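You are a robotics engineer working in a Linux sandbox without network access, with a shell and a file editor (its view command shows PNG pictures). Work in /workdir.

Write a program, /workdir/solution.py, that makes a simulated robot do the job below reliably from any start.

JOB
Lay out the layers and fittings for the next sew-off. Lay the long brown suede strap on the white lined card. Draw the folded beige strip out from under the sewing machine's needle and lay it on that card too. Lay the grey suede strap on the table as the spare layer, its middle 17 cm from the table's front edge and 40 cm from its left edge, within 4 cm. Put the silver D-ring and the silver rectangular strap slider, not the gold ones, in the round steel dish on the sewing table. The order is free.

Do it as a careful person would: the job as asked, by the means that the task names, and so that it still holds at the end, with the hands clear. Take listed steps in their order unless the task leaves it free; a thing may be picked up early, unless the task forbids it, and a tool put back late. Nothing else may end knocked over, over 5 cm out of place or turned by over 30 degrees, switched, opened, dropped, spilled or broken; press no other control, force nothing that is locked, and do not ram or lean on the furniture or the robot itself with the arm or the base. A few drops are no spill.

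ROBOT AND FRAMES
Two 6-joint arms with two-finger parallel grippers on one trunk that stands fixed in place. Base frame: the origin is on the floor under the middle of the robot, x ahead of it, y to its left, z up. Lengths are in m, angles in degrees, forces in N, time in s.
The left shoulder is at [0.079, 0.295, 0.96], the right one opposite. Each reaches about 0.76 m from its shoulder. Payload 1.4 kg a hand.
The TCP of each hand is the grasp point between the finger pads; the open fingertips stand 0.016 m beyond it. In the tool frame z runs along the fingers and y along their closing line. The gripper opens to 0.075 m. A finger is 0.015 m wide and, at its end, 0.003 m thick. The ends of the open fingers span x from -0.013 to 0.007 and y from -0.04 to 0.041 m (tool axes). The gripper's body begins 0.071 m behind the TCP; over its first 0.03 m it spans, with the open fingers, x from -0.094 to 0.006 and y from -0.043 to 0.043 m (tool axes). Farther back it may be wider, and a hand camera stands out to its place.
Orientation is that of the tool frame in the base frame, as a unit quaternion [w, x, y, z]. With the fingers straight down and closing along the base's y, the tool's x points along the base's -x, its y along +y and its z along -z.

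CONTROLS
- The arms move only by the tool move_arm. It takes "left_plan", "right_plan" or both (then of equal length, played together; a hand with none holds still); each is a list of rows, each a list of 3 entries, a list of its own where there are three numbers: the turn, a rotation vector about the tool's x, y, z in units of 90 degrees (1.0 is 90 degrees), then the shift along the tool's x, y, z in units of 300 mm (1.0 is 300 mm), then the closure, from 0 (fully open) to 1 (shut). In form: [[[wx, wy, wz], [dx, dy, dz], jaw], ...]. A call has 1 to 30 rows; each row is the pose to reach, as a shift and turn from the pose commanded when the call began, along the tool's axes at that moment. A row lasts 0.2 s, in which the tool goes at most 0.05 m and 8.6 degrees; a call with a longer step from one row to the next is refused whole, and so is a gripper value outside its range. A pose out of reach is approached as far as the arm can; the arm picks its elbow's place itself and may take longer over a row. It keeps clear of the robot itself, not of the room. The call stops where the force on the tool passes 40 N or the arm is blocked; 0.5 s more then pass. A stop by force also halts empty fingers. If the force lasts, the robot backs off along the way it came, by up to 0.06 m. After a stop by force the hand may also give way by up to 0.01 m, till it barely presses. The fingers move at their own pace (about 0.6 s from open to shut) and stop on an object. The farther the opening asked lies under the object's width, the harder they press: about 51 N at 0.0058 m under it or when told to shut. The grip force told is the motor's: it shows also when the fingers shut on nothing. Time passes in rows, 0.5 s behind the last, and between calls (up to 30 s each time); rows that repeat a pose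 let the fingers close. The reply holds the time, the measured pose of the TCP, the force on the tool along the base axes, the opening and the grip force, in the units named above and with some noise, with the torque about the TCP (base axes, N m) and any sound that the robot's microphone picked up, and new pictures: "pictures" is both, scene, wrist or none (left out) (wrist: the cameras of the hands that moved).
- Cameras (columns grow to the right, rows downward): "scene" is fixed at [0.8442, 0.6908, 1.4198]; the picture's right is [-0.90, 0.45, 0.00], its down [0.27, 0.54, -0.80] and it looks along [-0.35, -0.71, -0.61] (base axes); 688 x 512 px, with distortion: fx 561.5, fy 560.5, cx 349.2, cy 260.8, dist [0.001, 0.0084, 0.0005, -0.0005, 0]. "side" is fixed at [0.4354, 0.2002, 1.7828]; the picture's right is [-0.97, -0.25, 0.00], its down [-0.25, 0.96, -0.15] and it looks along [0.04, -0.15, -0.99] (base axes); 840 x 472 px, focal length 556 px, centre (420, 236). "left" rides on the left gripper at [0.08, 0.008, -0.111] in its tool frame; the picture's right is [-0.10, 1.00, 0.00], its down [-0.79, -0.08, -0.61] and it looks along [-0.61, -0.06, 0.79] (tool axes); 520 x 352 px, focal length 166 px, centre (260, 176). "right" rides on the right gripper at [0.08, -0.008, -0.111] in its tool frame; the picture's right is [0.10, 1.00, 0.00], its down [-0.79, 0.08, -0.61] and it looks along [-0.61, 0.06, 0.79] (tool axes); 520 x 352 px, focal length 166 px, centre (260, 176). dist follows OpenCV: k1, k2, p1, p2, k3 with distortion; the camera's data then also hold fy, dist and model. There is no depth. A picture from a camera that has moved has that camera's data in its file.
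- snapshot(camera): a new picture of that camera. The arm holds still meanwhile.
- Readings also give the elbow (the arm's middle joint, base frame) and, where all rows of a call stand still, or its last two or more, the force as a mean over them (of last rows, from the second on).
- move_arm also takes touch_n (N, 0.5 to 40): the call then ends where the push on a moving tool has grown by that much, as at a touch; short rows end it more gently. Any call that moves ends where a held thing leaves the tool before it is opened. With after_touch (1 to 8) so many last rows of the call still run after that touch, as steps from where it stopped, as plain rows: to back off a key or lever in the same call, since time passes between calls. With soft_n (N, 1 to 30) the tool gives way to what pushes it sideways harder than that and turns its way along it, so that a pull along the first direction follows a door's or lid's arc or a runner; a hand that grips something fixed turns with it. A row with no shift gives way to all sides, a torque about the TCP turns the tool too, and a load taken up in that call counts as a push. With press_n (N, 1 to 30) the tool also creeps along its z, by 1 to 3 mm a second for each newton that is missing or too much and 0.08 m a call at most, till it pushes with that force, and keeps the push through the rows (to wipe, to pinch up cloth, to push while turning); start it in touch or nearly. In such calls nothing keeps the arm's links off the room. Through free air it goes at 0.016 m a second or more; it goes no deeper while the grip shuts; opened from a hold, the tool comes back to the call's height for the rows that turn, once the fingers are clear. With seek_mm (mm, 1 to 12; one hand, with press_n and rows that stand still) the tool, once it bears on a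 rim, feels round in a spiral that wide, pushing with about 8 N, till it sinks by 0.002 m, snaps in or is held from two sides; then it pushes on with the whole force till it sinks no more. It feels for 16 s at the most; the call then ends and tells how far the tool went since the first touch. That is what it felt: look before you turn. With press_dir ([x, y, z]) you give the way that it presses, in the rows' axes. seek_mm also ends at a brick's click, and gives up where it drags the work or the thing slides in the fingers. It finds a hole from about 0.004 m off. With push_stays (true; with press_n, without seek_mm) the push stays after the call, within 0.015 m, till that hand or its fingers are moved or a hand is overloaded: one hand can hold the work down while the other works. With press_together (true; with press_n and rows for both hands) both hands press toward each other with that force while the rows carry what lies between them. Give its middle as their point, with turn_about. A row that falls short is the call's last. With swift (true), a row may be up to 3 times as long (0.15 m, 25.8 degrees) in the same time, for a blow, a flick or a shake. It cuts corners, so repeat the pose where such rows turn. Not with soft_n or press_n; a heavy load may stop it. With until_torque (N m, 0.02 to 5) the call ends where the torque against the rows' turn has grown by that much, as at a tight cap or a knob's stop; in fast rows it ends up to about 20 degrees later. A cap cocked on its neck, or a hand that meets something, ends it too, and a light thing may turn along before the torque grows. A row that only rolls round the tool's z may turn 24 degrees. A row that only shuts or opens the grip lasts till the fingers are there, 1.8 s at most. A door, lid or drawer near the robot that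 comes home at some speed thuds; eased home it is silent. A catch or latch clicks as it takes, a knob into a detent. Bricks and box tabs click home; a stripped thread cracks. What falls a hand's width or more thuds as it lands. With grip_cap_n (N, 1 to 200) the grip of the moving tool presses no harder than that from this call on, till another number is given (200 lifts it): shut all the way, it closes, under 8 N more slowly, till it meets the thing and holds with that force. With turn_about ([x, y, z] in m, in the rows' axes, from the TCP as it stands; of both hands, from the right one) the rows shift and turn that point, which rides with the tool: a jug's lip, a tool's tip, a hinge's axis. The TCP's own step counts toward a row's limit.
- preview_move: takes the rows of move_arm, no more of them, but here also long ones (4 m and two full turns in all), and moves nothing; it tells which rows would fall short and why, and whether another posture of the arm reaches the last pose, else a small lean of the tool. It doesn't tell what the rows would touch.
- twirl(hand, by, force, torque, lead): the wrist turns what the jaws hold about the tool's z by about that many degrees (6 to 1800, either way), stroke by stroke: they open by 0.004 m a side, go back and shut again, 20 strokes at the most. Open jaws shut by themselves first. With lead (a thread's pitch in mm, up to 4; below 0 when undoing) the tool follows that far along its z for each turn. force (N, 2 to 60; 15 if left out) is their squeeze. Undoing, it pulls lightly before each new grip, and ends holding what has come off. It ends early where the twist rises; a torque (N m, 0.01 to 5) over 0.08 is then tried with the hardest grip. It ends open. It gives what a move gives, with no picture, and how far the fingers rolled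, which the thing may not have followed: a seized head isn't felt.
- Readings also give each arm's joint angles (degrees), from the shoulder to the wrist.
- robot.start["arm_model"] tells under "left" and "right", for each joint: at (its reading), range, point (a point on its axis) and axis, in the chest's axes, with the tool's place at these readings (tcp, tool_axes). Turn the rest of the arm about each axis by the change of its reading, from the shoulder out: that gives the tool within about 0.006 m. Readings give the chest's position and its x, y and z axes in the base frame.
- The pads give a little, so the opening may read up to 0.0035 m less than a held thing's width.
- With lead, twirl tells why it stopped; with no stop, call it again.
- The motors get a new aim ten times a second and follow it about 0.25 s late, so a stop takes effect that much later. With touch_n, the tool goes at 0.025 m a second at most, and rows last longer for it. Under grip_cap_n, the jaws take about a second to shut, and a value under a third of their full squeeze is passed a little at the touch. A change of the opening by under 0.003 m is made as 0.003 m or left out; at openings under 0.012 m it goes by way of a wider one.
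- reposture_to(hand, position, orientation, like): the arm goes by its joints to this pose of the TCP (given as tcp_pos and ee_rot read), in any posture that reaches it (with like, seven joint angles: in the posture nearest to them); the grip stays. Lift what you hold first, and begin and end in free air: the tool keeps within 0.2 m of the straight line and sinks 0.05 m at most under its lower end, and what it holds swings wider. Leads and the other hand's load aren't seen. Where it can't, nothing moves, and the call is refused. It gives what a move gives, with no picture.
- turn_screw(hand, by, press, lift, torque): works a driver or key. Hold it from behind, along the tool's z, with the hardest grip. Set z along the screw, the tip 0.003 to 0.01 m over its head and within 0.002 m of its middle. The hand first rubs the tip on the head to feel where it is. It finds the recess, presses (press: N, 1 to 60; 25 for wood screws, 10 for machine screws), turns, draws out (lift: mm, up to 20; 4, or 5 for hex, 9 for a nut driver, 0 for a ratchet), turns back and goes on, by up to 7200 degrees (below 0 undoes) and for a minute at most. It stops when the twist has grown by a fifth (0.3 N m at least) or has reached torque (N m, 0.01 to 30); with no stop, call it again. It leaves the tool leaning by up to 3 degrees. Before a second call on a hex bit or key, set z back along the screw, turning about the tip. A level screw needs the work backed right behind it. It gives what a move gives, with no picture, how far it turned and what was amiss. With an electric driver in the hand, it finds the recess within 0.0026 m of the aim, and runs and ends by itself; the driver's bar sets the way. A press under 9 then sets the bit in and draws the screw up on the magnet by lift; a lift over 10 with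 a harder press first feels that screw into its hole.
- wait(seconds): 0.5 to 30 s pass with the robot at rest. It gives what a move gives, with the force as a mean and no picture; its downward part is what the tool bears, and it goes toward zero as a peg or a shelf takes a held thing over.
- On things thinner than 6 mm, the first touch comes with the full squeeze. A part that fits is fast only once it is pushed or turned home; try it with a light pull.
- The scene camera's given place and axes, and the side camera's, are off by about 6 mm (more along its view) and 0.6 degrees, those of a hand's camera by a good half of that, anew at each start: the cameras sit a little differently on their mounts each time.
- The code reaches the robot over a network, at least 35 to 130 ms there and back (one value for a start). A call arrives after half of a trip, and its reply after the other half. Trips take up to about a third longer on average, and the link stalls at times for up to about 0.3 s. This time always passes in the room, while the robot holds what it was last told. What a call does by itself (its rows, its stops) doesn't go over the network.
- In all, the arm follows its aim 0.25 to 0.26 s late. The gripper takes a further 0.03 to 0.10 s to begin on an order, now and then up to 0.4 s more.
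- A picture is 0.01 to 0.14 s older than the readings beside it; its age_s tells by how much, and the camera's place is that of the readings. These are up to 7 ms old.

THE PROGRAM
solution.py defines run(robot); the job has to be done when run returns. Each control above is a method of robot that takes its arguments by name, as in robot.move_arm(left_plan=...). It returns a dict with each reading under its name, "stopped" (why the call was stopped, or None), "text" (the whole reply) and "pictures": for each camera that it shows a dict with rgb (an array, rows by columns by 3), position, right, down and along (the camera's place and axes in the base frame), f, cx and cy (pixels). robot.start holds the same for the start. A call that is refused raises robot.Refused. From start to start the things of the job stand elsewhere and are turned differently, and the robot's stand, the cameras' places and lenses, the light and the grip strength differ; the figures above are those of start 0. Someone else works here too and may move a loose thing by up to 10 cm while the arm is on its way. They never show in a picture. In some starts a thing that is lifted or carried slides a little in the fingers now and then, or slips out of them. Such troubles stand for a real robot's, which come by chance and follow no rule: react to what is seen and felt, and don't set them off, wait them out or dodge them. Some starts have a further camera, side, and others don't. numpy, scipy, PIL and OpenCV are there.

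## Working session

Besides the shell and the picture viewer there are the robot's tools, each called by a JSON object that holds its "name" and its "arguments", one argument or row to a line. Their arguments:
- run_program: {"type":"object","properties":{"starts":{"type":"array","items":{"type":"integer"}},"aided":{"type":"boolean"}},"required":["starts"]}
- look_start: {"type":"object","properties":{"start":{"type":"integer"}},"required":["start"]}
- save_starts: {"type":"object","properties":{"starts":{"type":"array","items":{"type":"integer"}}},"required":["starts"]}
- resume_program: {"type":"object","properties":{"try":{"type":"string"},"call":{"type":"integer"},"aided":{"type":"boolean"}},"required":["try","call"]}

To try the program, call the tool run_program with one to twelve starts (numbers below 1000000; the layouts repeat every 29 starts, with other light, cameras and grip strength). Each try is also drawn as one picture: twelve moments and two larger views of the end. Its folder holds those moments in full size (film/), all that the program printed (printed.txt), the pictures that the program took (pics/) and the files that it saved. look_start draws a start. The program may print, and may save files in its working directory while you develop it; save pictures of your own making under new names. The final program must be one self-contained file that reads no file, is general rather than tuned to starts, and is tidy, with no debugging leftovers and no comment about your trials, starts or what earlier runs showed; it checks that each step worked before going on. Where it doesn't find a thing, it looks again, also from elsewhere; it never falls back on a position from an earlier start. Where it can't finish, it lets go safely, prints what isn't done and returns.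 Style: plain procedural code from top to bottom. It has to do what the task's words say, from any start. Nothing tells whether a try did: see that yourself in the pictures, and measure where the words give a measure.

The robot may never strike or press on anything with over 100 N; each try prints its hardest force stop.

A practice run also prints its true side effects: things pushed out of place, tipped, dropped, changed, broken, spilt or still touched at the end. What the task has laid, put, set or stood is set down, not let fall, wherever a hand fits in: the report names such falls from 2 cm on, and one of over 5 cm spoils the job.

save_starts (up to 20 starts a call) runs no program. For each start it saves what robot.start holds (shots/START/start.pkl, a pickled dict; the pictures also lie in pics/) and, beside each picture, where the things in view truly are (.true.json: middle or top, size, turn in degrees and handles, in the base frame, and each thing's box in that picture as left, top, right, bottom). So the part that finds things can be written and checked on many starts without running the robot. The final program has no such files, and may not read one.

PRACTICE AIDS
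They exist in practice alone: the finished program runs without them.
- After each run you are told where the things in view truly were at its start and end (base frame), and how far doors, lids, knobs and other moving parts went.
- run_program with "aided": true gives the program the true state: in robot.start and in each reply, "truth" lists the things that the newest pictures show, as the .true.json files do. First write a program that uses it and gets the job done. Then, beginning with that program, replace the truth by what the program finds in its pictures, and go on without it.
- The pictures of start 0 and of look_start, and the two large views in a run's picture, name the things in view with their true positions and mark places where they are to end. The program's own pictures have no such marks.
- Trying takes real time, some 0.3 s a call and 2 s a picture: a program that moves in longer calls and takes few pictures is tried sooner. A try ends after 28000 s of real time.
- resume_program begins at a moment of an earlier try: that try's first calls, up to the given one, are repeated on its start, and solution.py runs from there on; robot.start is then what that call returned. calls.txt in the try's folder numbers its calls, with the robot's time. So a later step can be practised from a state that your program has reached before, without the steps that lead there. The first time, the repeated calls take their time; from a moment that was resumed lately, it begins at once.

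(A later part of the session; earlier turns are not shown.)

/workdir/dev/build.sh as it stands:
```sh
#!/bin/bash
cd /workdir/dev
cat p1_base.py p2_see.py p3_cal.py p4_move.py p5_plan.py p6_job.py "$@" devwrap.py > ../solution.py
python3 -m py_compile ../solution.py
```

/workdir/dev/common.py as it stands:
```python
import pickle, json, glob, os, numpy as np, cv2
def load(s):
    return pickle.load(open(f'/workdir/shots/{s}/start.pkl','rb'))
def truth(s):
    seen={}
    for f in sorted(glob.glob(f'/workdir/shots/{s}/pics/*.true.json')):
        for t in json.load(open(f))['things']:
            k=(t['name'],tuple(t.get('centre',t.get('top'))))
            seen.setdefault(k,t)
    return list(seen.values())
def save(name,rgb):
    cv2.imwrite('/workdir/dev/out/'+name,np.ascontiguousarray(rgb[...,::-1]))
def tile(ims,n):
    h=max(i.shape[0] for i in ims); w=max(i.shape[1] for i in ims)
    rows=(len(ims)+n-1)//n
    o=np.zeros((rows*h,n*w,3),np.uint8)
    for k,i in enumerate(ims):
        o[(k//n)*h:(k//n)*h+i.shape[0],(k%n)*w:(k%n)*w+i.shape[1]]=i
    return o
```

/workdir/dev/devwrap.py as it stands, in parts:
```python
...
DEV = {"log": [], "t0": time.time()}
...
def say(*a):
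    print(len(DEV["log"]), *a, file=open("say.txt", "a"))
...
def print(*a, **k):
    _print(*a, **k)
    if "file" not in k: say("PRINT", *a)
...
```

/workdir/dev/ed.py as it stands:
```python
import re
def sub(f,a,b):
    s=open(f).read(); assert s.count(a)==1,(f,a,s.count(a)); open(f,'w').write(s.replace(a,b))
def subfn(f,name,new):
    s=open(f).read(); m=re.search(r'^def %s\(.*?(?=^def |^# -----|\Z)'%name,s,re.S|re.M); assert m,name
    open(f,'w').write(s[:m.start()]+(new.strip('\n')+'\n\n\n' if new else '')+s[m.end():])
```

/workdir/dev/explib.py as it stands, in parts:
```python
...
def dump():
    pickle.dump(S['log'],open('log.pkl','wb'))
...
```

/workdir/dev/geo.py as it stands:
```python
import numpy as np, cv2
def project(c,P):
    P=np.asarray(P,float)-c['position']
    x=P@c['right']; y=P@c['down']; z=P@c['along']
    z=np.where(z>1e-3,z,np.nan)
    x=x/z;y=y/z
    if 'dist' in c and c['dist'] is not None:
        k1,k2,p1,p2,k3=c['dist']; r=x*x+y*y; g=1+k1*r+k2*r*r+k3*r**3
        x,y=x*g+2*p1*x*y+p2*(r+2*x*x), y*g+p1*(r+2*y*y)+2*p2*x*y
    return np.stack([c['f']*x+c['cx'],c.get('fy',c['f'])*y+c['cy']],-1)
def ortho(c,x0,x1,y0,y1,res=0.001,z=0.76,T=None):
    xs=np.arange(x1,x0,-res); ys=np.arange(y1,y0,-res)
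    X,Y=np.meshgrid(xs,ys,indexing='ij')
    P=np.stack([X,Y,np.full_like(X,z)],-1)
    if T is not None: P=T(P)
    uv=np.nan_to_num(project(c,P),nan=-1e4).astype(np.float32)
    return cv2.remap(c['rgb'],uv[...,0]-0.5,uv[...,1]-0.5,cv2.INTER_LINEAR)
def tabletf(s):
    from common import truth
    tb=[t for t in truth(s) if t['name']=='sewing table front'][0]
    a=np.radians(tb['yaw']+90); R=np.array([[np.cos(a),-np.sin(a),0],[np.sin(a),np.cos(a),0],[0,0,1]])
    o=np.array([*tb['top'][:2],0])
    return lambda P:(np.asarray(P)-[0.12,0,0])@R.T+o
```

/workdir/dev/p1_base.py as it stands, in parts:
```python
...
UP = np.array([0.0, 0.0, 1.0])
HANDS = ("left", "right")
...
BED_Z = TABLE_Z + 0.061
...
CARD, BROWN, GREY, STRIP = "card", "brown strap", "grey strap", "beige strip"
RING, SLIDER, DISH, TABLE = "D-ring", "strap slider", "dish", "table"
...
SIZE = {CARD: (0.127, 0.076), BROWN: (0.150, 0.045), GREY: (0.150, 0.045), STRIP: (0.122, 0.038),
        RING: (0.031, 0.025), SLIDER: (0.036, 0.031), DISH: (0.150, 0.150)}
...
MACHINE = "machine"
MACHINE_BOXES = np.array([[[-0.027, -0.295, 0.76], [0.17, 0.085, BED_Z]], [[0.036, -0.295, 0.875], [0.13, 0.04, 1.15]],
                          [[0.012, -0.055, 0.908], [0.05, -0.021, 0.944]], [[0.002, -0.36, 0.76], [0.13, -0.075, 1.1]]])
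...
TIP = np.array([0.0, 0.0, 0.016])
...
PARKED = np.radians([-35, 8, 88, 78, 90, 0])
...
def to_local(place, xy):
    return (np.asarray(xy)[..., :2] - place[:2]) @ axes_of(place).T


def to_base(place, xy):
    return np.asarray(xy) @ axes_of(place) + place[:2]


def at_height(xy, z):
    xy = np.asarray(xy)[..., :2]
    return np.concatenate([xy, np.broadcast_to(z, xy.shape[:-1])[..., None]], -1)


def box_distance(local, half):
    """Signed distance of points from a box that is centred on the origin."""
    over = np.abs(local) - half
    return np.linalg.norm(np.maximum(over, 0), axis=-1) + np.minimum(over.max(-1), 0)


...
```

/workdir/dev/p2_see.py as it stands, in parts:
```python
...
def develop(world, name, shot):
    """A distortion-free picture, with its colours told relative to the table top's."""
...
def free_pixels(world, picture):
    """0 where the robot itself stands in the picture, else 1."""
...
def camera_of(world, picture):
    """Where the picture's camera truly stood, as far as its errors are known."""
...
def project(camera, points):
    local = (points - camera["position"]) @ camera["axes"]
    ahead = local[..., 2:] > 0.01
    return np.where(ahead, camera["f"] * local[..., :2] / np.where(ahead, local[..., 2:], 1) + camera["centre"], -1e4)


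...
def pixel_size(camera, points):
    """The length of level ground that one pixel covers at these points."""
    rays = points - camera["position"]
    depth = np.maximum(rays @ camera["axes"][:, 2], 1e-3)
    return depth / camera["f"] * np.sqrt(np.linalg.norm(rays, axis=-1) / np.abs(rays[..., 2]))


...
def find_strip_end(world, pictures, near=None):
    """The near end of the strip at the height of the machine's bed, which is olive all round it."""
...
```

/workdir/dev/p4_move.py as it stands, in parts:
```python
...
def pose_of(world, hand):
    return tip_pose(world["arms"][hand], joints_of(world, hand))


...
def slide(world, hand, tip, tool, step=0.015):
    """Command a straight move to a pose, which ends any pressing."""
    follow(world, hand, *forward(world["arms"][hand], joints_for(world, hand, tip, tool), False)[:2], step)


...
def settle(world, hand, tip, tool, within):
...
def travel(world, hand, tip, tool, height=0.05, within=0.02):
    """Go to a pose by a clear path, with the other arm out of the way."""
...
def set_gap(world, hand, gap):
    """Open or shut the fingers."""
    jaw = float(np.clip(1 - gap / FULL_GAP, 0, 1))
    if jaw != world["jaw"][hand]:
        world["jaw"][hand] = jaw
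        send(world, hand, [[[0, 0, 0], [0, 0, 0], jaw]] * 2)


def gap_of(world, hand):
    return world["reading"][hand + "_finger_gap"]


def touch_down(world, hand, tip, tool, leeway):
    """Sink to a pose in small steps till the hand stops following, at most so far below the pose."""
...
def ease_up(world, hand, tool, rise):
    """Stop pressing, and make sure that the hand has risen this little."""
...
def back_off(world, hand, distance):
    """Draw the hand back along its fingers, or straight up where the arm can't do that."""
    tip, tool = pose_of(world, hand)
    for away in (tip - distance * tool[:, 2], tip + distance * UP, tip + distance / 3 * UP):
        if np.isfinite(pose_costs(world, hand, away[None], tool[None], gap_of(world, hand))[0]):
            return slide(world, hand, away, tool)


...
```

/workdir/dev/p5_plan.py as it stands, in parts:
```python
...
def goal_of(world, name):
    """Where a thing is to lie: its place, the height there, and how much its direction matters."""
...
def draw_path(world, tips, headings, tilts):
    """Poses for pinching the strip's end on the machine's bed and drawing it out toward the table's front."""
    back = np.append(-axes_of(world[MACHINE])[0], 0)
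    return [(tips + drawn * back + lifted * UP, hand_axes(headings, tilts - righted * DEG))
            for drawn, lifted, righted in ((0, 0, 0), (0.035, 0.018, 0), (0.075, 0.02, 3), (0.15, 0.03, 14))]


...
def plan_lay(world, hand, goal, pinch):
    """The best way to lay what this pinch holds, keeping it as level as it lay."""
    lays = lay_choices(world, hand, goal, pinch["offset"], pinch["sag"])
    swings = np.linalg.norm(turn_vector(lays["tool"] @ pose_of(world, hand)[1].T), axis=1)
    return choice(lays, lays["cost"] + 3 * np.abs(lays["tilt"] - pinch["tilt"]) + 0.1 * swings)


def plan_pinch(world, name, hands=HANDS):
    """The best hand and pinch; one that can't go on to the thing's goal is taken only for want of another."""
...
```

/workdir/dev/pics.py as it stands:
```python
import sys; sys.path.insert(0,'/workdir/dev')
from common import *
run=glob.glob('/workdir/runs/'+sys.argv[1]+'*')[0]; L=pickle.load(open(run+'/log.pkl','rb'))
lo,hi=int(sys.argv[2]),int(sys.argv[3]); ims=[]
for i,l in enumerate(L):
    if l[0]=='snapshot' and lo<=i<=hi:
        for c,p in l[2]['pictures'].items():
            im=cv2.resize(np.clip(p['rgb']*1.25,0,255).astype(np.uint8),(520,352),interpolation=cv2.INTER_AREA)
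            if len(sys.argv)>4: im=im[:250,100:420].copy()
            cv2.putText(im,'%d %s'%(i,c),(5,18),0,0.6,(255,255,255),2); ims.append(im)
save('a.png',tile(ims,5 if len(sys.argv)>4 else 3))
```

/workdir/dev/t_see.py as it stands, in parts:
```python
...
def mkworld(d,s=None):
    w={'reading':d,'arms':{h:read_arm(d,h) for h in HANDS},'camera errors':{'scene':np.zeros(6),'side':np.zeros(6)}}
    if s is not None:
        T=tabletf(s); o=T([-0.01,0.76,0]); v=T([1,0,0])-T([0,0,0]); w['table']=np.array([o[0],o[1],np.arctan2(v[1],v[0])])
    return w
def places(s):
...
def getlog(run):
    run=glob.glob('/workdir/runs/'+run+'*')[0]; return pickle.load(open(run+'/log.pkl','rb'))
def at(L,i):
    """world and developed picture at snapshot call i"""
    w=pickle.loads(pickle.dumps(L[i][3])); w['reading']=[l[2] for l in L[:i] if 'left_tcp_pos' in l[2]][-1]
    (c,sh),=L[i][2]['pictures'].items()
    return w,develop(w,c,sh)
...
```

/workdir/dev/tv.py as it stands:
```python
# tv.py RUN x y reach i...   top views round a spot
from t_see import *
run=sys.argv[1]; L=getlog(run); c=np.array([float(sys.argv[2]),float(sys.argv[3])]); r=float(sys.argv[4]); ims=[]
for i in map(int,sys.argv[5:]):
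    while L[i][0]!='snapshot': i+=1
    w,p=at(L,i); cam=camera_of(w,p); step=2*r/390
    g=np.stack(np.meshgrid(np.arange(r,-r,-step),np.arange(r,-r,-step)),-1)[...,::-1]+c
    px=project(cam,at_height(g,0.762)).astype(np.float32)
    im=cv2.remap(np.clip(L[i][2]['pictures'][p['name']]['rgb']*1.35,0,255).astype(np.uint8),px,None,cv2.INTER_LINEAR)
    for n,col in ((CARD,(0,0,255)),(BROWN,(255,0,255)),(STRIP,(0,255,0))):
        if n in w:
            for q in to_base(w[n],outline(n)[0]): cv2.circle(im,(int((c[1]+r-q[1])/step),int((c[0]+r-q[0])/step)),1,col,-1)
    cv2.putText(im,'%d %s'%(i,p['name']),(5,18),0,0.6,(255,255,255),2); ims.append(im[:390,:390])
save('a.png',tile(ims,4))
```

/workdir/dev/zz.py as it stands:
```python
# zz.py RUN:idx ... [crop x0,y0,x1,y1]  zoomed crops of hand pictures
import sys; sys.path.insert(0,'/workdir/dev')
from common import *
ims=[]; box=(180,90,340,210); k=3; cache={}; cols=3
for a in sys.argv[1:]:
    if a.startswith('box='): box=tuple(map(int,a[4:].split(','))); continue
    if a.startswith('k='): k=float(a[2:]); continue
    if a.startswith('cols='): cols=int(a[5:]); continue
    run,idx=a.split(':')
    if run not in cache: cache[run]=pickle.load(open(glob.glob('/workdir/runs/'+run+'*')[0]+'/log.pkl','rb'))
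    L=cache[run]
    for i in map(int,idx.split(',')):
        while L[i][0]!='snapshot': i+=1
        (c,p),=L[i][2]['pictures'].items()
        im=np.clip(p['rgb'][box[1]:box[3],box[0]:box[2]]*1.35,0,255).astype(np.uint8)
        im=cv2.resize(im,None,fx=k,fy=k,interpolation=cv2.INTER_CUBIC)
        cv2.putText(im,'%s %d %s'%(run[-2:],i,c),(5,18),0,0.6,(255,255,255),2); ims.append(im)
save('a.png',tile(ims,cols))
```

```bash
cd /workdir/dev; cat > resume.py <<'EOF'


def resumed(robot, run, call):
    """dev: the world as it was at a snapshot call of an earlier try"""
    import pickle, glob
    L = pickle.load(open(glob.glob("/workdir/runs/" + run + "*")[0] + "/log.pkl", "rb"))
    world = L[call][3]; world["robot"] = robot; DEV["world"] = world
    world["reading"] = [l[2] for l in L[:call] if "left_tcp_pos" in l[2]][-1]
    return world
def tell(world, *cams):
    for c in cams:
        r = world["robot"].snapshot(camera=c)
    for t in r.get("truth", []):
        if t["name"] in ("folded suede strip",): say("TRUTH", {k: v for k, v in t.items() if k not in ("box",)})
EOF
cat > x3.py <<'EOF'
def run(robot):
    world = resumed(robot, "011_start75", 188)
    world["strip end"] = world[MACHINE] = np.array([0.736 - 0.003, -0.046, 0.0])
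    pinch = plan_pinch(world, STRIP)
    hand, poses = pinch["hand"], draw_path(world, pinch["tip"], pinch["heading"], pinch["tilt"])
    travel(world, hand, *poses[2], 0.09, 0.006)
    set_gap(world, hand, pinch["gap"])
    tell(world, hand)
    slide(world, hand, pinch["tip"] + 0.014 * UP, pinch["tool"], 0.012)
    settle(world, hand, pinch["tip"] + 0.014 * UP, pinch["tool"], 0.004)
    touch_down(world, hand, pinch["tip"], pinch["tool"], 0.009)
    tell(world, hand, "scene")
    world["jaw"][hand] = 1.0
    for cap in (1.5, 3, 5, 8):
        world["reading"] = robot.move_arm(**{hand + "_plan": [[[0, 0, 0], [0, 0, 0], 1.0]] * 3}, grip_cap_n=cap)
        say(cap, gap_of(world, hand), world["reading"][hand + "_finger_force"], pose_of(world, hand)[0] - pinch["tip"])
        world["reading"] = robot.wait(seconds=1.0)
        say(cap, gap_of(world, hand), world["reading"][hand + "_finger_force"], pose_of(world, hand)[0] - pinch["tip"])
        tell(world, hand, "scene")
EOF
./build.sh resume.py x3.py
```

```text
(no output)
```

{"name": "resume_program", "arguments": {
  "try": "011_start75",
  "call": 188,
  "aided": true
}}

```text
start 75: the program ran to its end; ended at 319 s after 29 calls; force stops 0; side effects: suede loop is still touched; picture: runs/012_start75/film.png
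truly, at the start (base frame, m): suede strap middle [0.55, 0.21, 0.761], its own corners [[0.474, 0.227, 0.763], [0.477, 0.182, 0.761], [0.626, 0.193, 0.761], [0.623, 0.238, 0.763]], 100% lying open; job card middle [0.596, 0.042, 0.76], turned -41.0 degrees; folded suede strip middle [0.802, -0.05, 0.83], its own corners [[0.857, -0.031, 0.859], [0.857, -0.069, 0.859], [0.855, -0.069, 0.861], [0.855, -0.032, 0.861]], 45% lying open; suede strap middle [0.531, 0.399, 0.761], its own corners [[0.458, 0.427, 0.763], [0.454, 0.382, 0.761], [0.603, 0.37, 0.761], [0.607, 0.415, 0.763]], 100% lying open; sewing table front top [0.51, -0.15, 0.76], turned -90.0 degrees; D-ring middle [0.43, 0.025, 0.762], turned -10.0 degrees; fittings dish middle [0.599, -0.299, 0.781], turned -163.0 degrees; strap slider middle [0.611, -0.103, 0.762], turned 113.0 degrees
truly, at the end (base frame, m): suede strap middle [0.608, 0.054, 0.765], its own corners [[0.567, 0.121, 0.763], [0.537, 0.087, 0.761], [0.649, -0.012, 0.765], [0.678, 0.022, 0.77]], 100% lying open; job card middle [0.598, 0.042, 0.76], turned -42.0 degrees; folded suede strip middle [0.802, -0.05, 0.83], its own corners [[0.857, -0.032, 0.861], [0.856, -0.069, 0.861], [0.855, -0.068, 0.861], [0.855, -0.031, 0.861]], 45% lying open; suede strap middle [0.548, 0.214, 0.767], its own corners [[0.474, 0.235, 0.764], [0.475, 0.19, 0.761], [0.623, 0.193, 0.769], [0.622, 0.238, 0.768]], 100% lying open; sewing table front top [0.51, -0.15, 0.76], turned -90.0 degrees; D-ring middle [0.598, -0.277, 0.776], turned -15.0 degrees; fittings dish middle [0.599, -0.299, 0.781], turned -163.0 degrees; strap slider middle [0.6, -0.323, 0.776], turned 119.0 degrees; presser foot middle [0.809, -0.048, 0.863], slid to 0.0117 (shut 0.0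, open 0.012); slide plate middle [0.799, -0.006, 0.821], slid to -0.0 (shut 0.0, open 0.05); needle bar middle [0.8, -0.052, 0.884], slid to -0.0 (shut -0.024, open 0.01); presser foot thumb screw middle [0.812, -0.038, 0.86], turned to 0.0 degrees (shut 0.0, open 90.0); thread tension dial middle [0.76, -0.088, 0.926], turned to 0.0 degrees (shut 0.0, open 240.0); presser foot lever middle [0.854, -0.049, 0.934], turned to 83.0 degrees (shut 0.0, open 85.0); sewing machine middle [0.805, -0.154, 0.925], turned -90.0 degrees; zigzag slider middle [0.751, -0.15, 1.001], slid to 0.0 (shut 0.0, open 0.036)
truly, parts that move: leather clip jaw turns from 0 (shut) to 28 (open) degrees: -0 at the start, -0 to -0 on the way, -0 at the end; slide plate slides from 0 (shut) to 50 (open) mm: 0 at the start, 0 to 0 on the way, -0 at the end; thread tension dial turns from 0 (shut) to 240 (open) degrees: -0 at the start, -0 to -0 on the way, 0 at the end; needle bar slides from -24 (shut) to 10 (open) mm: -0 at the start, -0 to -0 on the way, -0 at the end; presser foot thumb screw turns from 0 (shut) to 90 (open) degrees: 0 at the start, 0 to 0 on the way, 0 at the end; presser foot slides from 0 (shut) to 12 (open) mm: 11.4 at the start, 11.4 to 11.7 on the way, 11.7 at the end; zigzag slider slides from 0 (shut) to 36 (open) mm: 0 at the start, 0 to 0 on the way, 0 at the end; stitch length dial turns from 0 (shut) to 250 (open) degrees: 200 at the start, 200 to 200 on the way, 200 at the end
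```

```bash
cd /workdir/dev; cut -c1-330 ../runs/012_start75/say.txt; python3 pics.py 012 0 40 crop
```

```text
1 pinch beige strip right cost 3.9 tilt 66 offset -0.045 0.08726646259971647
5 TRUTH {'name': 'folded suede strip', 'centre': [0.802, -0.05, 0.83], 'corners': [[0.857, -0.069, 0.859], [0.857, -0.031, 0.859], [0.736, -0.031, 0.827], [0.736, -0.068, 0.827]], 'top_z': 0.861, 'own_corners': [[0.857, -0.031, 0.859], [0.857, -0.069, 0.859], [0.855, -0.069, 0.861], [0.855, -0.032, 0.861]], 'lies_open': 0.45}
12 touch [0.0021 0.0012 0.0011] 1
14 TRUTH {'name': 'folded suede strip', 'centre': [0.802, -0.05, 0.83], 'corners': [[0.857, -0.069, 0.859], [0.857, -0.031, 0.859], [0.736, -0.031, 0.827], [0.736, -0.068, 0.827]], 'top_z': 0.861, 'own_corners': [[0.857, -0.031, 0.859], [0.857, -0.069, 0.859], [0.855, -0.069, 0.861], [0.855, -0.032, 0.861]], 'lies_open': 0.45}
15 1.5 0.0384 3.3 [0.0022 0.0002 0.0007]
16 1.5 0.0384 3.5 [0.0022 0.0002 0.0007]
18 TRUTH {'name': 'folded suede strip', 'centre': [0.802, -0.049, 0.831], 'corners': [[0.857, -0.068, 0.859], [0.857, -0.031, 0.859], [0.737, -0.032, 0.827], [0.737, -0.068, 0.827]], 'top_z': 0.86, 'own_corners': [[0.857, -0.031, 0.859], [0.857, -0.068, 0.859], [0.856, -0.068, 0.86], [0.856, -0.031, 0.86]], 'lies_open': 0.44}
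19 3 0.0384 3.2 [0.0022 0.0002 0.0007]
20 3 0.0384 3.2 [0.0025 0.0003 0.001 ]
22 TRUTH {'name': 'folded suede strip', 'centre': [0.802, -0.049, 0.83], 'corners': [[0.858, -0.068, 0.858], [0.858, -0.031, 0.858], [0.737, -0.032, 0.827], [0.737, -0.068, 0.827]], 'top_z': 0.859, 'own_corners': [[0.858, -0.031, 0.858], [0.858, -0.068, 0.858], [0.857, -0.068, 0.859], [0.857, -0.031, 0.859]], 'lies_open': 0.44}
23 5 0.0384 3.1 [0.0025 0.0003 0.001 ]
24 5 0.0384 3.9 [0.0025 0.0003 0.001 ]
26 TRUTH {'name': 'folded suede strip', 'centre': [0.802, -0.05, 0.831], 'corners': [[0.857, -0.069, 0.86], [0.857, -0.031, 0.86], [0.737, -0.032, 0.827], [0.737, -0.068, 0.827]], 'top_z': 0.861, 'own_corners': [[0.857, -0.031, 0.86], [0.857, -0.069, 0.86], [0.855, -0.068, 0.861], [0.855, -0.031, 0.861]], 'lies_open': 0.45}
27 8 0.0361 8.4 [0.0025 0.0003 0.001 ]
28 8 0.0361 8.7 [0.0025 0.0003 0.001 ]
30 TRUTH {'name': 'folded suede strip', 'centre': [0.802, -0.05, 0.831], 'corners': [[0.856, -0.069, 0.861], [0.856, -0.032, 0.861], [0.737, -0.033, 0.827], [0.737, -0.068, 0.827]], 'top_z': 0.861, 'own_corners': [[0.856, -0.032, 0.861], [0.856, -0.069, 0.861], [0.855, -0.068, 0.861], [0.855, -0.031, 0.861]], 'lies_open': 0.45}
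30 cpu 3 real 410
```

View /workdir/dev/out/a.png

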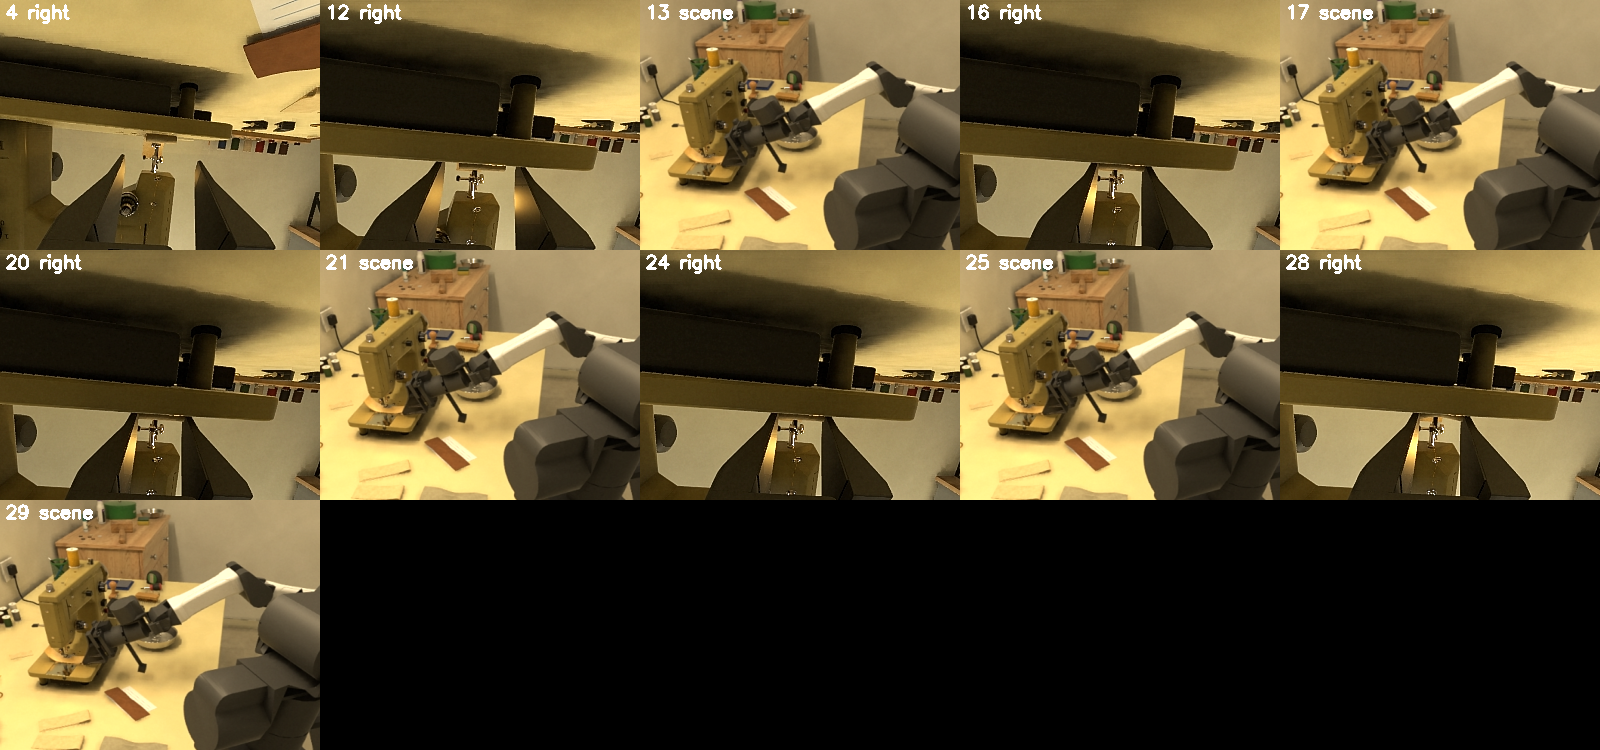

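```bash
cd /workdir/dev; python3 - <<'EOF'
from ed import *
sub('resume.py','''say("TRUTH", {k: v for k, v in t.items() if k not in ("box",)})''','''say("TRUTH", t["centre"], "corners", t["corners"], "top", t["top_z"], "tip", pose_of(world, world.get("h", "right"))[0], gap_of(world, world.get("h", "right")))''')
EOF
cat > x3.py <<'EOF'
def run(robot):
    world = resumed(robot, "011_start75", 188)
    world["strip end"] = world[MACHINE] = np.array([0.736 - 0.003, -0.046, 0.0])
    pinch = plan_pinch(world, STRIP)
    hand, poses = pinch["hand"], draw_path(world, pinch["tip"], pinch["heading"], pinch["tilt"])
    travel(world, hand, *poses[2], 0.09, 0.006)
    set_gap(world, hand, pinch["gap"])
    slide(world, hand, pinch["tip"] + 0.014 * UP, pinch["tool"], 0.012)
    settle(world, hand, pinch["tip"] + 0.014 * UP, pinch["tool"], 0.004)
    touch_down(world, hand, pinch["tip"], pinch["tool"], 0.009)
    world["jaw"][hand] = 1.0
    world["reading"] = robot.move_arm(**{hand + "_plan": [[[0, 0, 0], [0, 0, 0], 1.0]] * 3}, grip_cap_n=6)
    say(gap_of(world, hand), world["reading"][hand + "_finger_force"], pose_of(world, hand)[0] - pinch["tip"])
    for pose in poses[1:]:
        slide(world, hand, *pose, 0.008)
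        tell(world, hand, "scene")
    world["load"] = [np.append(TIP, 0.01)]; world["pinch"] = pinch
    lay = plan_lay(world, hand, goal_of(world, STRIP), dict(pinch, sag=0.006))
    say(lay)
    travel(world, hand, lay["tip"] + 0.06 * UP, lay["tool"], 0.07, 0.008)
    tell(world, hand, "scene")
    for h in (0.04, 0.02, 0.01):
        slide(world, hand, lay["tip"] + h * UP, lay["tool"]); settle(world, hand, lay["tip"] + h * UP, lay["tool"], 0.004)
        tell(world, hand, "scene")
    touch_down(world, hand, lay["tip"], lay["tool"], 0.002)
    tell(world, hand, "scene")
    ease_up(world, hand, lay["tool"], 0.003)
    set_gap(world, hand, 0.052)
    tell(world, hand, "scene")
    back_off(world, hand, 0.07)
    tell(world, hand, "scene")
EOF
./build.sh resume.py x3.py
```

```text
(no output)
```

{"name": "resume_program", "arguments": {
  "try": "011_start75",
  "call": 188,
  "aided": true
}}

```text
start 75: the program ran to its end; ended at 335 s after 51 calls; force stops 0; side effects: none; picture: runs/013_start75/film.png
truly, at the start (base frame, m): suede strap middle [0.55, 0.21, 0.761], its own corners [[0.474, 0.227, 0.763], [0.477, 0.182, 0.761], [0.626, 0.193, 0.761], [0.623, 0.238, 0.763]], 100% lying open; job card middle [0.596, 0.042, 0.76], turned -41.0 degrees; folded suede strip middle [0.802, -0.05, 0.83], its own corners [[0.857, -0.031, 0.859], [0.857, -0.069, 0.859], [0.855, -0.069, 0.861], [0.855, -0.032, 0.861]], 45% lying open; suede strap middle [0.531, 0.399, 0.761], its own corners [[0.458, 0.427, 0.763], [0.454, 0.382, 0.761], [0.603, 0.37, 0.761], [0.607, 0.415, 0.763]], 100% lying open; sewing table front top [0.51, -0.15, 0.76], turned -90.0 degrees; D-ring middle [0.43, 0.025, 0.762], turned -10.0 degrees; fittings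 dish middle [0.599, -0.299, 0.781], turned -163.0 degrees; strap slider middle [0.611, -0.103, 0.762], turned 113.0 degrees
truly, at the end (base frame, m): suede strap middle [0.62, 0.062, 0.765], its own corners [[0.559, 0.11, 0.763], [0.543, 0.068, 0.761], [0.683, 0.015, 0.764], [0.698, 0.058, 0.768]], 100% lying open; job card middle [0.597, 0.042, 0.76], turned -42.0 degrees; folded suede strip middle [0.595, 0.026, 0.769], its own corners [[0.653, 0.028, 0.798], [0.642, -0.008, 0.798], [0.641, -0.007, 0.799], [0.652, 0.029, 0.799]], 45% lying open; suede strap middle [0.548, 0.214, 0.767], its own corners [[0.474, 0.235, 0.764], [0.475, 0.19, 0.761], [0.623, 0.193, 0.769], [0.622, 0.238, 0.768]], 100% lying open; sewing table front top [0.51, -0.15, 0.76], turned -90.0 degrees; D-ring middle [0.598, -0.277, 0.776], turned -15.0 degrees; fittings dish middle [0.599, -0.299, 0.781], turned -163.0 degrees; strap slider middle [0.6, -0.323, 0.776], turned 119.0 degrees; doubled suede offcut middle [0.739, 0.149, 0.762], its own corners [[0.785, 0.198, 0.761], [0.804, 0.161, 0.761], [0.799, 0.155, 0.762], [0.78, 0.192, 0.762]], 55% lying open; doubled suede offcut middle [0.723, 0.225, 0.762], its own corners [[0.779, 0.252, 0.761], [0.783, 0.208, 0.761], [0.774, 0.209, 0.762], [0.769, 0.253, 0.762]], 55% lying open; slide plate middle [0.799, -0.006, 0.821], slid to 0.0 (shut 0.0, open 0.05); thread tension dial middle [0.76, -0.088, 0.926], turned to 0.0 degrees (shut 0.0, open 240.0); needle bar middle [0.8, -0.052, 0.884], slid to -0.0 (shut -0.024, open 0.01); presser foot thumb screw middle [0.812, -0.038, 0.86], turned to 0.0 degrees (shut 0.0, open 90.0); presser foot middle [0.809, -0.048, 0.863], slid to 0.0117 (shut 0.0, open 0.012); doubled suede offcut middle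 [0.728, 0.295, 0.762], its own corners [[0.79, 0.332, 0.761], [0.8, 0.293, 0.761], [0.789, 0.287, 0.762], [0.781, 0.326, 0.762]], 56% lying open
truly, parts that move: thread tension dial turns from 0 (shut) to 240 (open) degrees: -0 at the start, -0 to -0 on the way, 0 at the end; needle bar slides from -24 (shut) to 10 (open) mm: -0 at the start, -0 to -0 on the way, -0 at the end; presser foot slides from 0 (shut) to 12 (open) mm: 11.4 at the start, 11.4 to 11.7 on the way, 11.7 at the end; presser foot thumb screw turns from 0 (shut) to 90 (open) degrees: 0 at the start, 0 to 0 on the way, 0 at the end; slide plate slides from 0 (shut) to 50 (open) mm: 0 at the start, 0 to 0 on the way, 0 at the end; zigzag slider slides from 0 (shut) to 36 (open) mm: 0 at the start, 0 to 0 on the way, 0 at the end; presser foot lever turns from 0 (shut) to 85 (open) degrees: 81.1 at the start, 81.1 to 83.3 on the way, 82.9 at the end; foot pressure knob turns from 0 (shut) to 180 (open) degrees: 90 at the start, 90 to 90 on the way, 90 at the end
```

```bash
cd /workdir/dev; cut -c1-260 ../runs/013_start75/say.txt; python3 pics.py 013 0 140 crop
```

```text
1 pinch beige strip right cost 3.9 tilt 66 offset -0.045 0.08726646259971647
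14 touch [0.0013 0.0008 0.0015] 1
15 0.0377 5.3 [0.0032 0.0005 0.0011]
18 TRUTH [0.766, -0.057, 0.83] corners [[0.827, -0.075, 0.849], [0.827, -0.038, 0.848], [0.699, -0.04, 0.833], [0.699, -0.076, 0.834]] top 0.849 tip [ 0.7108 -0.0492  0.8345] 0.0377
21 TRUTH [0.728, -0.055, 0.829] corners [[0.795, -0.074, 0.833], [0.795, -0.036, 0.832], [0.661, -0.037, 0.837], [0.661, -0.074, 0.838]] top 0.842 tip [ 0.6728 -0.0471  0.8372] 0.0377
24 TRUTH [0.643, -0.055, 0.819] corners [[0.707, -0.072, 0.818], [0.707, -0.035, 0.816], [0.586, -0.037, 0.851], [0.586, -0.073, 0.852]] top 0.856 tip [ 0.5979 -0.047   0.8489] 0.0377
24 {'cost': np.float64(3.129885737839845), 'tip': array([0.5399, 0.0437, 0.767 ]), 'tool': array([[-0.6945,  0.1883,  0.6945],
       [ 0.1331,  0.9821, -0.1331],
       [-0.7071,  0.    , -0.7071]]), 'tilt': np.float64(0.7853981633974483), 'heading': np.float64(6.093772369625919)}
27 TRUTH [0.583, 0.024, 0.797] corners [[0.649, 0.025, 0.787], [0.536, 0.056, 0.831], [0.526, 0.021, 0.835], [0.639, -0.011, 0.789]] top 0.838 tip [0.5406 0.0429 0.8308] 0.0375
31 TRUTH [0.587, 0.022, 0.781] corners [[0.65, 0.023, 0.784], [0.535, 0.056, 0.805], [0.525, 0.021, 0.809], [0.64, -0.015, 0.782]] top 0.812 tip [0.539  0.0431 0.8046] 0.0377
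35 TRUTH [0.591, 0.023, 0.775] corners [[0.652, 0.022, 0.791], [0.537, 0.058, 0.789], [0.526, 0.023, 0.792], [0.641, -0.014, 0.789]] top 0.796 tip [0.5411 0.0438 0.7881] 0.0377
39 TRUTH [0.594, 0.025, 0.772] corners [[0.653, 0.025, 0.797], [0.539, 0.06, 0.778], [0.529, 0.024, 0.782], [0.642, -0.011, 0.794]] top 0.798 tip [0.5423 0.0462 0.7771] 0.0377
43 touch [ 0.0027  0.0033 -0.0025] 1
45 TRUTH [0.596, 0.026, 0.769] corners [[0.653, 0.028, 0.798], [0.539, 0.061, 0.769], [0.529, 0.025, 0.769], [0.643, -0.008, 0.798]] top 0.801 tip [0.5426 0.047  0.7645] 0.0377
49 TRUTH [0.595, 0.026, 0.769] corners [[0.653, 0.028, 0.798], [0.538, 0.063, 0.766], [0.527, 0.027, 0.766], [0.642, -0.008, 0.798]] top 0.799 tip [0.5438 0.0481 0.7694] 0.0517
52 TRUTH [0.595, 0.026, 0.769] corners [[0.653, 0.028, 0.798], [0.537, 0.063, 0.766], [0.527, 0.027, 0.766], [0.642, -0.008, 0.798]] top 0.799 tip [0.4966 0.0566 0.8114] 0.0517
52 cpu 3 real 166
```

View /workdir/dev/out/a.png

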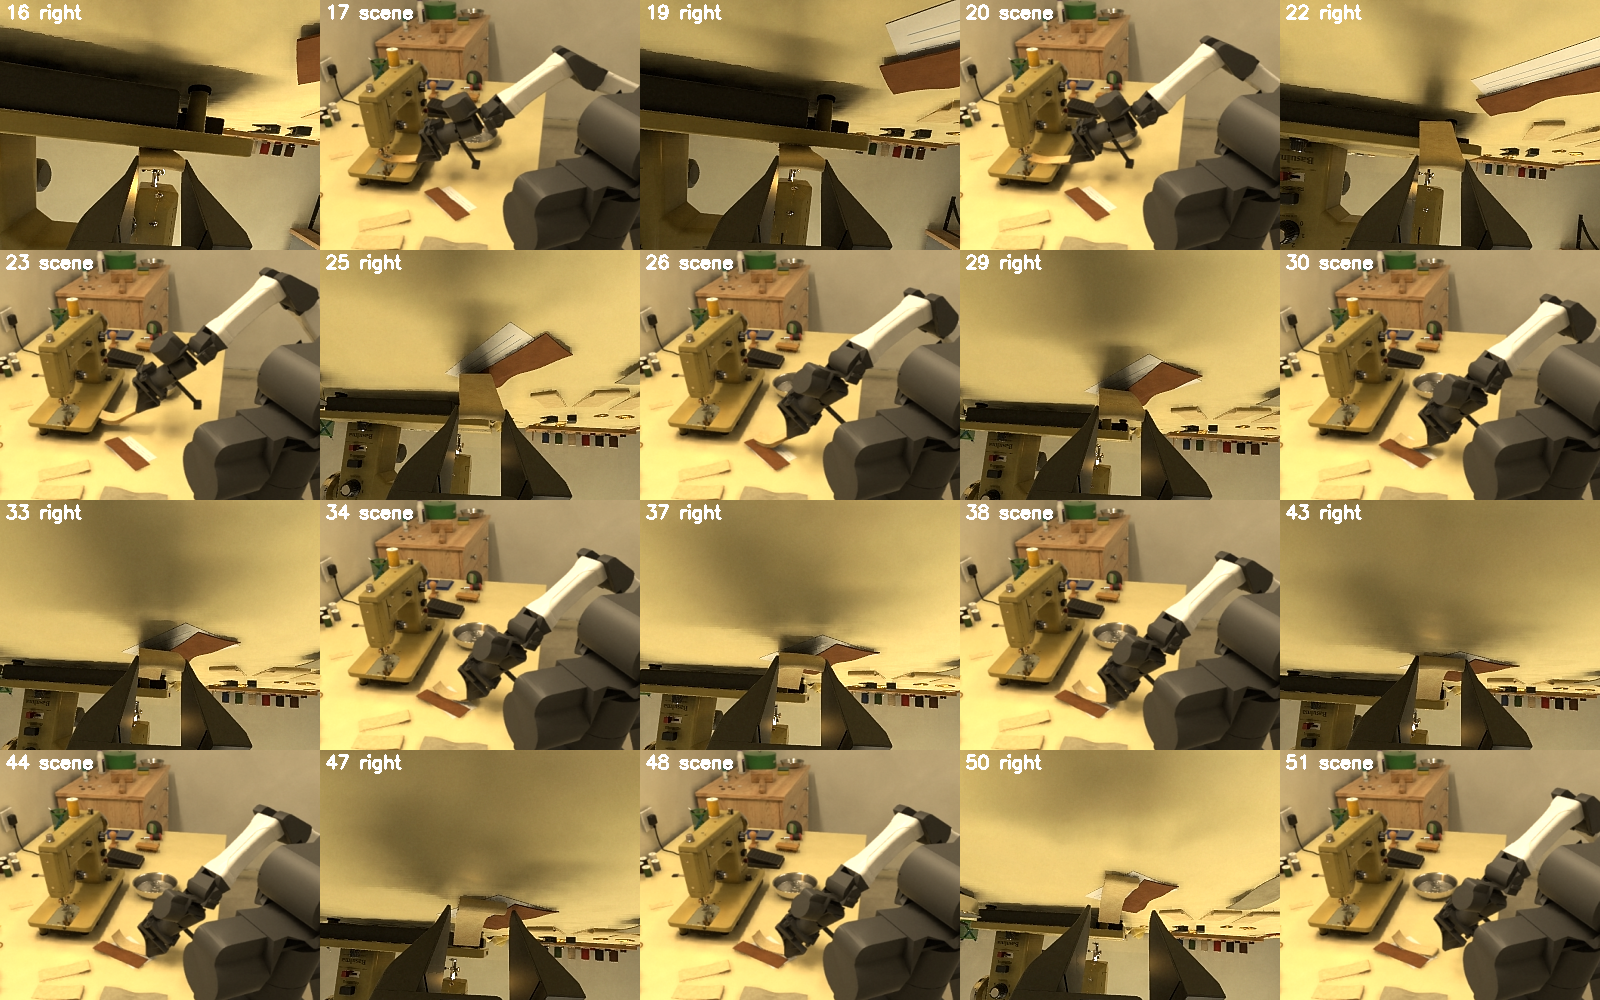

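```bash
cd /workdir/dev
cat > t_end.py <<'EOF'
from t_see import *
import re
def true_end(s,W):
    tr=places(s%29); tw=mkworld(load(s%29),s%29)
    e=np.r_[to_base(tw[TABLE],[0.356,-0.66]),tw[TABLE][2]]
    # world frame = truth shifted: use table front edge/yaw and brown
    loc=to_local(tr[BROWN]*[1,1,0]+[0,0,tw[TABLE][2]],e)
    return np.r_[to_base(np.r_[W[BROWN][:2],W[TABLE][2]],loc),W[TABLE][2]]
data=[]
for run in sorted(glob.glob('/workdir/runs/00[89]*')+glob.glob('/workdir/runs/011*')):
    run=run[14:]; s=int(run.split('start')[1]); L=getlog(run)
    first=[k for k,l in enumerate(L) if l[3] and 'offcuts' in l[3]][0]; W=L[first][3]
    e=true_end(s,W); T=open('/workdir/runs/'+run+'/say.txt').read()
    idx=[k for k in range(first) if L[k][0]=='snapshot']
    m=re.search(r'(\d+) strip end \(\(',T.replace('array',''))
    if m: idx+=[k for k in range(int(m.group(1))) if L[k][0]=='snapshot'][-2:]
    ps=[at(L,k)[1] for k in idx]
    W['reading']=L[0][2]
    ps=[develop(W,n,sh) for n,sh in L[0][2]['pictures'].items() if n not in HANDS]+ps
    data.append((run,W,e,ps,bool(m)))
pickle.dump(data,open('out/end.pkl','wb'))
EOF
python3 t_end.py; cat > t_end2.py <<'EOF'
from t_see import *
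for run,W,e,ps,m in pickle.load(open('out/end.pkl','rb')):
    out=[]
    for k,p in enumerate(ps):
        f=find_strip_end(W,[p],e[:2]); d=camera_of(W,p)['position']-at_height(e,BED_Z)
        if f['score']>0.3: out.append('%s%s%d:%s'%('*' if m and k>=len(ps)-2 else '',p['name'][:2],np.degrees(np.arctan2(d[2],np.hypot(*d[:2]))),','.join('%d'%v for v in (to_local(e,f['place'])*1000).round())))
    print(run[4:],'tab',(to_local(W[TABLE],e)*1000).round(),' '.join(out))
EOF
python3 t_end2.py
```

```text
start29 tab [ 359. -663.] sc39:3,0 si73:3,-1 le22:3,7 le31:2,2 ri24:-15,-15 ri25:-3,3 ri29:5,1 sc39:3,0 si73:3,0 *le23:12,0 *le23:10,-1
start32 tab [ 358. -663.] sc51:3,0 si89:2,1 le22:9,11 le31:2,3 ri24:4,2 ri25:2,0 ri40:2,-1 sc51:3,0 si89:2,0 *le33:6,0 *le33:2,-1
start33 tab [ 358. -663.] sc42:3,1 si70:3,2 le23:2,15 le24:1,7 le29:3,6 ri23:1,0 ri25:1,6 sc42:3,1 si70:3,2 *le24:3,5 *le24:4,1
start35 tab [ 358. -665.] sc39:3,0 si76:-26,44 le29:6,-1 le26:6,5 ri24:1,-4 ri24:-6,-6 ri29:-2,-3 sc39:2,0 si76:-26,32 *le22:13,-3 *le22:-61,5
start36 tab [ 357. -670.] sc39:3,0 le28:-3,4 le29:6,12 le30:4,1 ri21:-7,-4 ri16:-17,-8 ri21:-5,-1 sc39:3,-1 si74:-21,0 *le42:3,0 *le32:2,-1
start39 tab [ 358. -666.] sc41:1,0 si64:2,3 le28:-1,6 ri26:-5,-6 ri25:-8,2 ri30:1,-1 sc41:1,0 si64:2,3 *le24:6,3 *ri32:0,2
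start46 tab [ 359. -661.] sc52:4,2 si71:3,2 le22:-3,10 le24:0,5 ri24:2,4 ri25:-2,1 ri29:0,-1 sc52:3,2 si71:3,2 *le22:5,3 *le22:5,2
start60 tab [ 360. -666.] sc39:3,1 si65:2,2 le21:6,20 le24:0,6 ri25:2,1 ri24:-1,0 ri29:2,-1 sc39:3,1 si65:3,2 *le23:6,2 *le23:7,2
start62 tab [ 359. -666.] sc35:4,2 si62:3,2 le23:4,9 le28:3,7 ri23:1,0 ri23:-5,-15 ri27:5,-4 sc35:3,2 si62:3,2 *le25:6,1 *le25:7,-1
start64 tab [ 359. -666.] sc52:3,1 si61:2,4 le29:4,2 le26:6,9 ri24:-2,-8 ri23:-17,-3 ri28:-5,1 sc52:3,1 si61:2,4 *le22:11,-3 *le20:25,-5
start65 tab [ 357. -669.] sc42:3,0 si68:2,-2 le29:-3,12 le30:8,12 le30:5,0 ri21:-7,-3 ri16:-13,-11 ri21:-6,-3 sc42:3,0 si68:1,-2 *le42:2,-2 *le32:4,-2
start71 tab [ 359. -666.] sc38:4,1 si67:3,2 le23:6,4 le23:1,4 le28:8,5 ri23:2,-1 ri24:-2,4 ri29:2,-5 sc38:4,1 si67:4,2 *le23:6,-1 *le23:7,1
start75 tab [ 360. -664.] sc33:3,0 si68:3,0 le22:3,16 le24:3,4 ri24:1,-1 ri23:-2,1 ri29:2,-2 sc33:3,0 si68:3,1 *le24:10,-3 *le24:11,-2
```

```bash
cd /workdir/dev; cat > t_vis.py <<'EOF'
from t_see import *
for s in range(40):
    d=load(s); w=mkworld(d,s); tr=places(s); e=np.r_[to_base(w[TABLE],[0.356,-0.66]),w[TABLE][2]]
    out=[]
    for cam in ('scene','side'):
        if cam not in d['pictures']: continue
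        p=develop(w,cam,d['pictures'][cam]); c=camera_of(w,p); H,Wd=p['free'].shape; row=[]
        rd=dict(d); 
        for h in HANDS: rd[h+'_joint angles']=np.degrees(np.insert(PARKED,2,0)).tolist()
        free=free_pixels(dict(w,reading=rd),p)
        for n,pl,z in [(k,tr[k],0.762) for k in (CARD,BROWN,GREY,DISH,RING,SLIDER)]+[('end',e,0.83)]:
            pts=at_height(to_base(pl,np.array(SIZE.get(n,(0.02,0.04)))*np.array([[a,b] for a in (-.5,0,.5) for b in (-.5,0,.5)])),z)
            px=project(c,pts); inside=(px>0).all(1)&(px<[Wd,H]).all(1)
            ray=pts[:,None]+np.linspace(0.01,1,200)[:,None]*(c['position']-pts[:,None]); loc=at_height(to_local(e,ray),ray[...,2])
            hid=np.any([(box_distance(loc-(lo+hi)/2,(hi-lo)/2)<-0.005).any(1) for lo,hi in MACHINE_BOXES],0)
            fr=np.array([i and free[int(q[1]),int(q[0])]>0 for q,i in zip(px,inside)])
            v=(fr&~hid).mean()
            if v<1: row.append('%s %.1f'%(n[:6],v))
        f=find_strip_end(w,[p],e[:2])
        out.append('%s px%.1f end %.2f %s %s'%(cam,pixel_size(c,at_height(tr[CARD],0.76))*1000,f['score'],(to_local(e,f['place'])*1000).round().astype(int).tolist(),row))
    print(s,' | '.join(out))
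EOF
python3 t_vis.py
```

```text
0 scene px2.0 end 0.76 [6, 1] [] | side px1.9 end 0.80 [-3, 1] []
1 scene px2.5 end 0.74 [3, -3] [] | side px2.9 end 0.36 [-26, -2] []
2 scene px2.3 end 0.77 [-1, 6] [] | side px1.7 end 0.76 [-6, 6] []
3 scene px2.5 end 0.75 [1, 17] [] | side px1.7 end 0.46 [-18, 9] []
4 scene px2.2 end 0.78 [6, 16] [] | side px1.8 end 0.45 [-33, 16] []
5 scene px2.1 end 0.52 [71, 1] ['card 0.2', 'brown  0.0', 'grey s 0.0', 'dish 0.6', 'strap  0.0', 'end 0.0'] | side px2.2 end 0.38 [-37, 33] []
6 scene px1.7 end 0.75 [3, 1] ['grey s 0.9', 'end 0.9'] | side px1.7 end 0.73 [2, 9] []
7 scene px2.0 end 0.78 [8, 10] ['brown  0.7', 'grey s 0.7'] | side px2.4 end 0.69 [2, 4] ['brown  0.1']
8 scene px2.0 end 0.80 [0, 12] [] | side px1.9 end 0.44 [-30, 18] []
9 scene px2.6 end 0.72 [-4, 1] [] | side px1.7 end 0.42 [-24, 12] []
10 scene px2.2 end 0.67 [10, 8] ['card 0.7', 'brown  0.7', 'D-ring 0.0', 'strap  0.0'] | side px2.0 end 0.79 [5, 4] []
11 scene px2.2 end 0.77 [5, -5] [] | side px1.7 end 0.62 [-1, 2] []
12 scene px2.1 end 0.79 [-1, 8] [] | side px1.8 end 0.41 [-33, 51] []
13 scene px2.5 end 0.71 [-8, 7] [] | side px2.9 end 0.57 [3, -4] []
14 scene px2.4 end 0.71 [13, 18] [] | side px2.0 end 0.55 [3, 3] []
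15 scene px2.4 end 0.73 [8, 2] [] | side px2.0 end 0.39 [-32, 11] []
16 scene px2.3 end 0.72 [-6, -5] [] | side px2.1 end 0.76 [10, 5] []
17 scene px2.4 end 0.73 [-4, 12] [] | side px1.7 end 0.70 [-2, 4] []
18 scene px2.5 end 0.69 [4, 11] [] | side px1.8 end 0.69 [4, 8] []
19 scene px2.5 end 0.66 [6, -7] ['card 0.1', 'brown  0.3', 'dish 0.1', 'strap  0.0', 'end 0.0'] | side px2.8 end 0.67 [-1, 0] []
20 scene px2.3 end 0.76 [-4, 13] [] | side px2.2 end 0.60 [-1, -7] []
21 scene px2.8 end 0.78 [-7, -4] [] | side px2.3 end 0.52 [2, 3] []
22 scene px2.5 end 0.71 [12, -17] [] | side px2.7 end 0.39 [-24, -7] []
23 scene px2.2 end 0.79 [3, 6] [] | side px2.2 end 0.79 [-3, 3] []
24 scene px2.0 end 0.81 [5, -1] ['dish 0.9'] | side px2.5 end 0.80 [2, -2] []
25 scene px2.2 end 0.77 [0, 6] [] | side px1.6 end 0.35 [-18, 44] []
26 scene px2.2 end 0.80 [9, -2] [] | side px2.4 end 0.38 [-26, -4] []
27 scene px2.5 end 0.70 [14, 7] [] | side px2.3 end 0.76 [-5, 8] []
28 scene px2.6 end 0.78 [-1, -5] [] | side px2.4 end 0.40 [-25, 46] []
29 scene px1.7 end 0.74 [5, -16] ['card 0.3', 'brown  0.2', 'grey s 0.2', 'dish 0.1', 'D-ring 0.0', 'strap  0.0'] | side px1.6 end 0.57 [7, 2] []
30 scene px2.4 end 0.65 [2, -1] ['card 0.0', 'brown  0.0', 'grey s 0.8', 'D-ring 0.9'] | side px2.8 end 0.69 [1, 5] []
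31 scene px2.4 end 0.68 [-3, 1] [] | side px2.3 end 0.79 [7, -7] []
32 scene px2.6 end 0.78 [6, 3] [] | side px1.7 end 0.72 [8, -1] []
33 scene px2.0 end 0.78 [3, 10] [] | side px1.9 end 0.60 [0, 8] []
34 scene px2.3 end 0.75 [5, 5] [] | side px2.2 end 0.41 [-21, 0] []
35 scene px2.0 end 0.73 [3, -4] ['dish 0.4'] | side px1.8 end 0.44 [-27, 54] []
36 scene px2.0 end 0.69 [-17, -15] ['brown  0.7', 'grey s 0.6'] | side px2.7 end 0.29 [34, 5] ['card 0.9', 'brown  0.1']
37 scene px2.2 end 0.76 [15, 16] [] | side px2.2 end 0.43 [-27, 14] []
38 scene px2.2 end 0.78 [-9, -1] [] | side px1.7 end 0.48 [4, 2] ['grey s 0.9', 'dish 0.9', 'end 0.8']
39 scene px2.2 end 0.78 [-6, 6] [] | side px2.1 end 0.80 [6, -1] []
```

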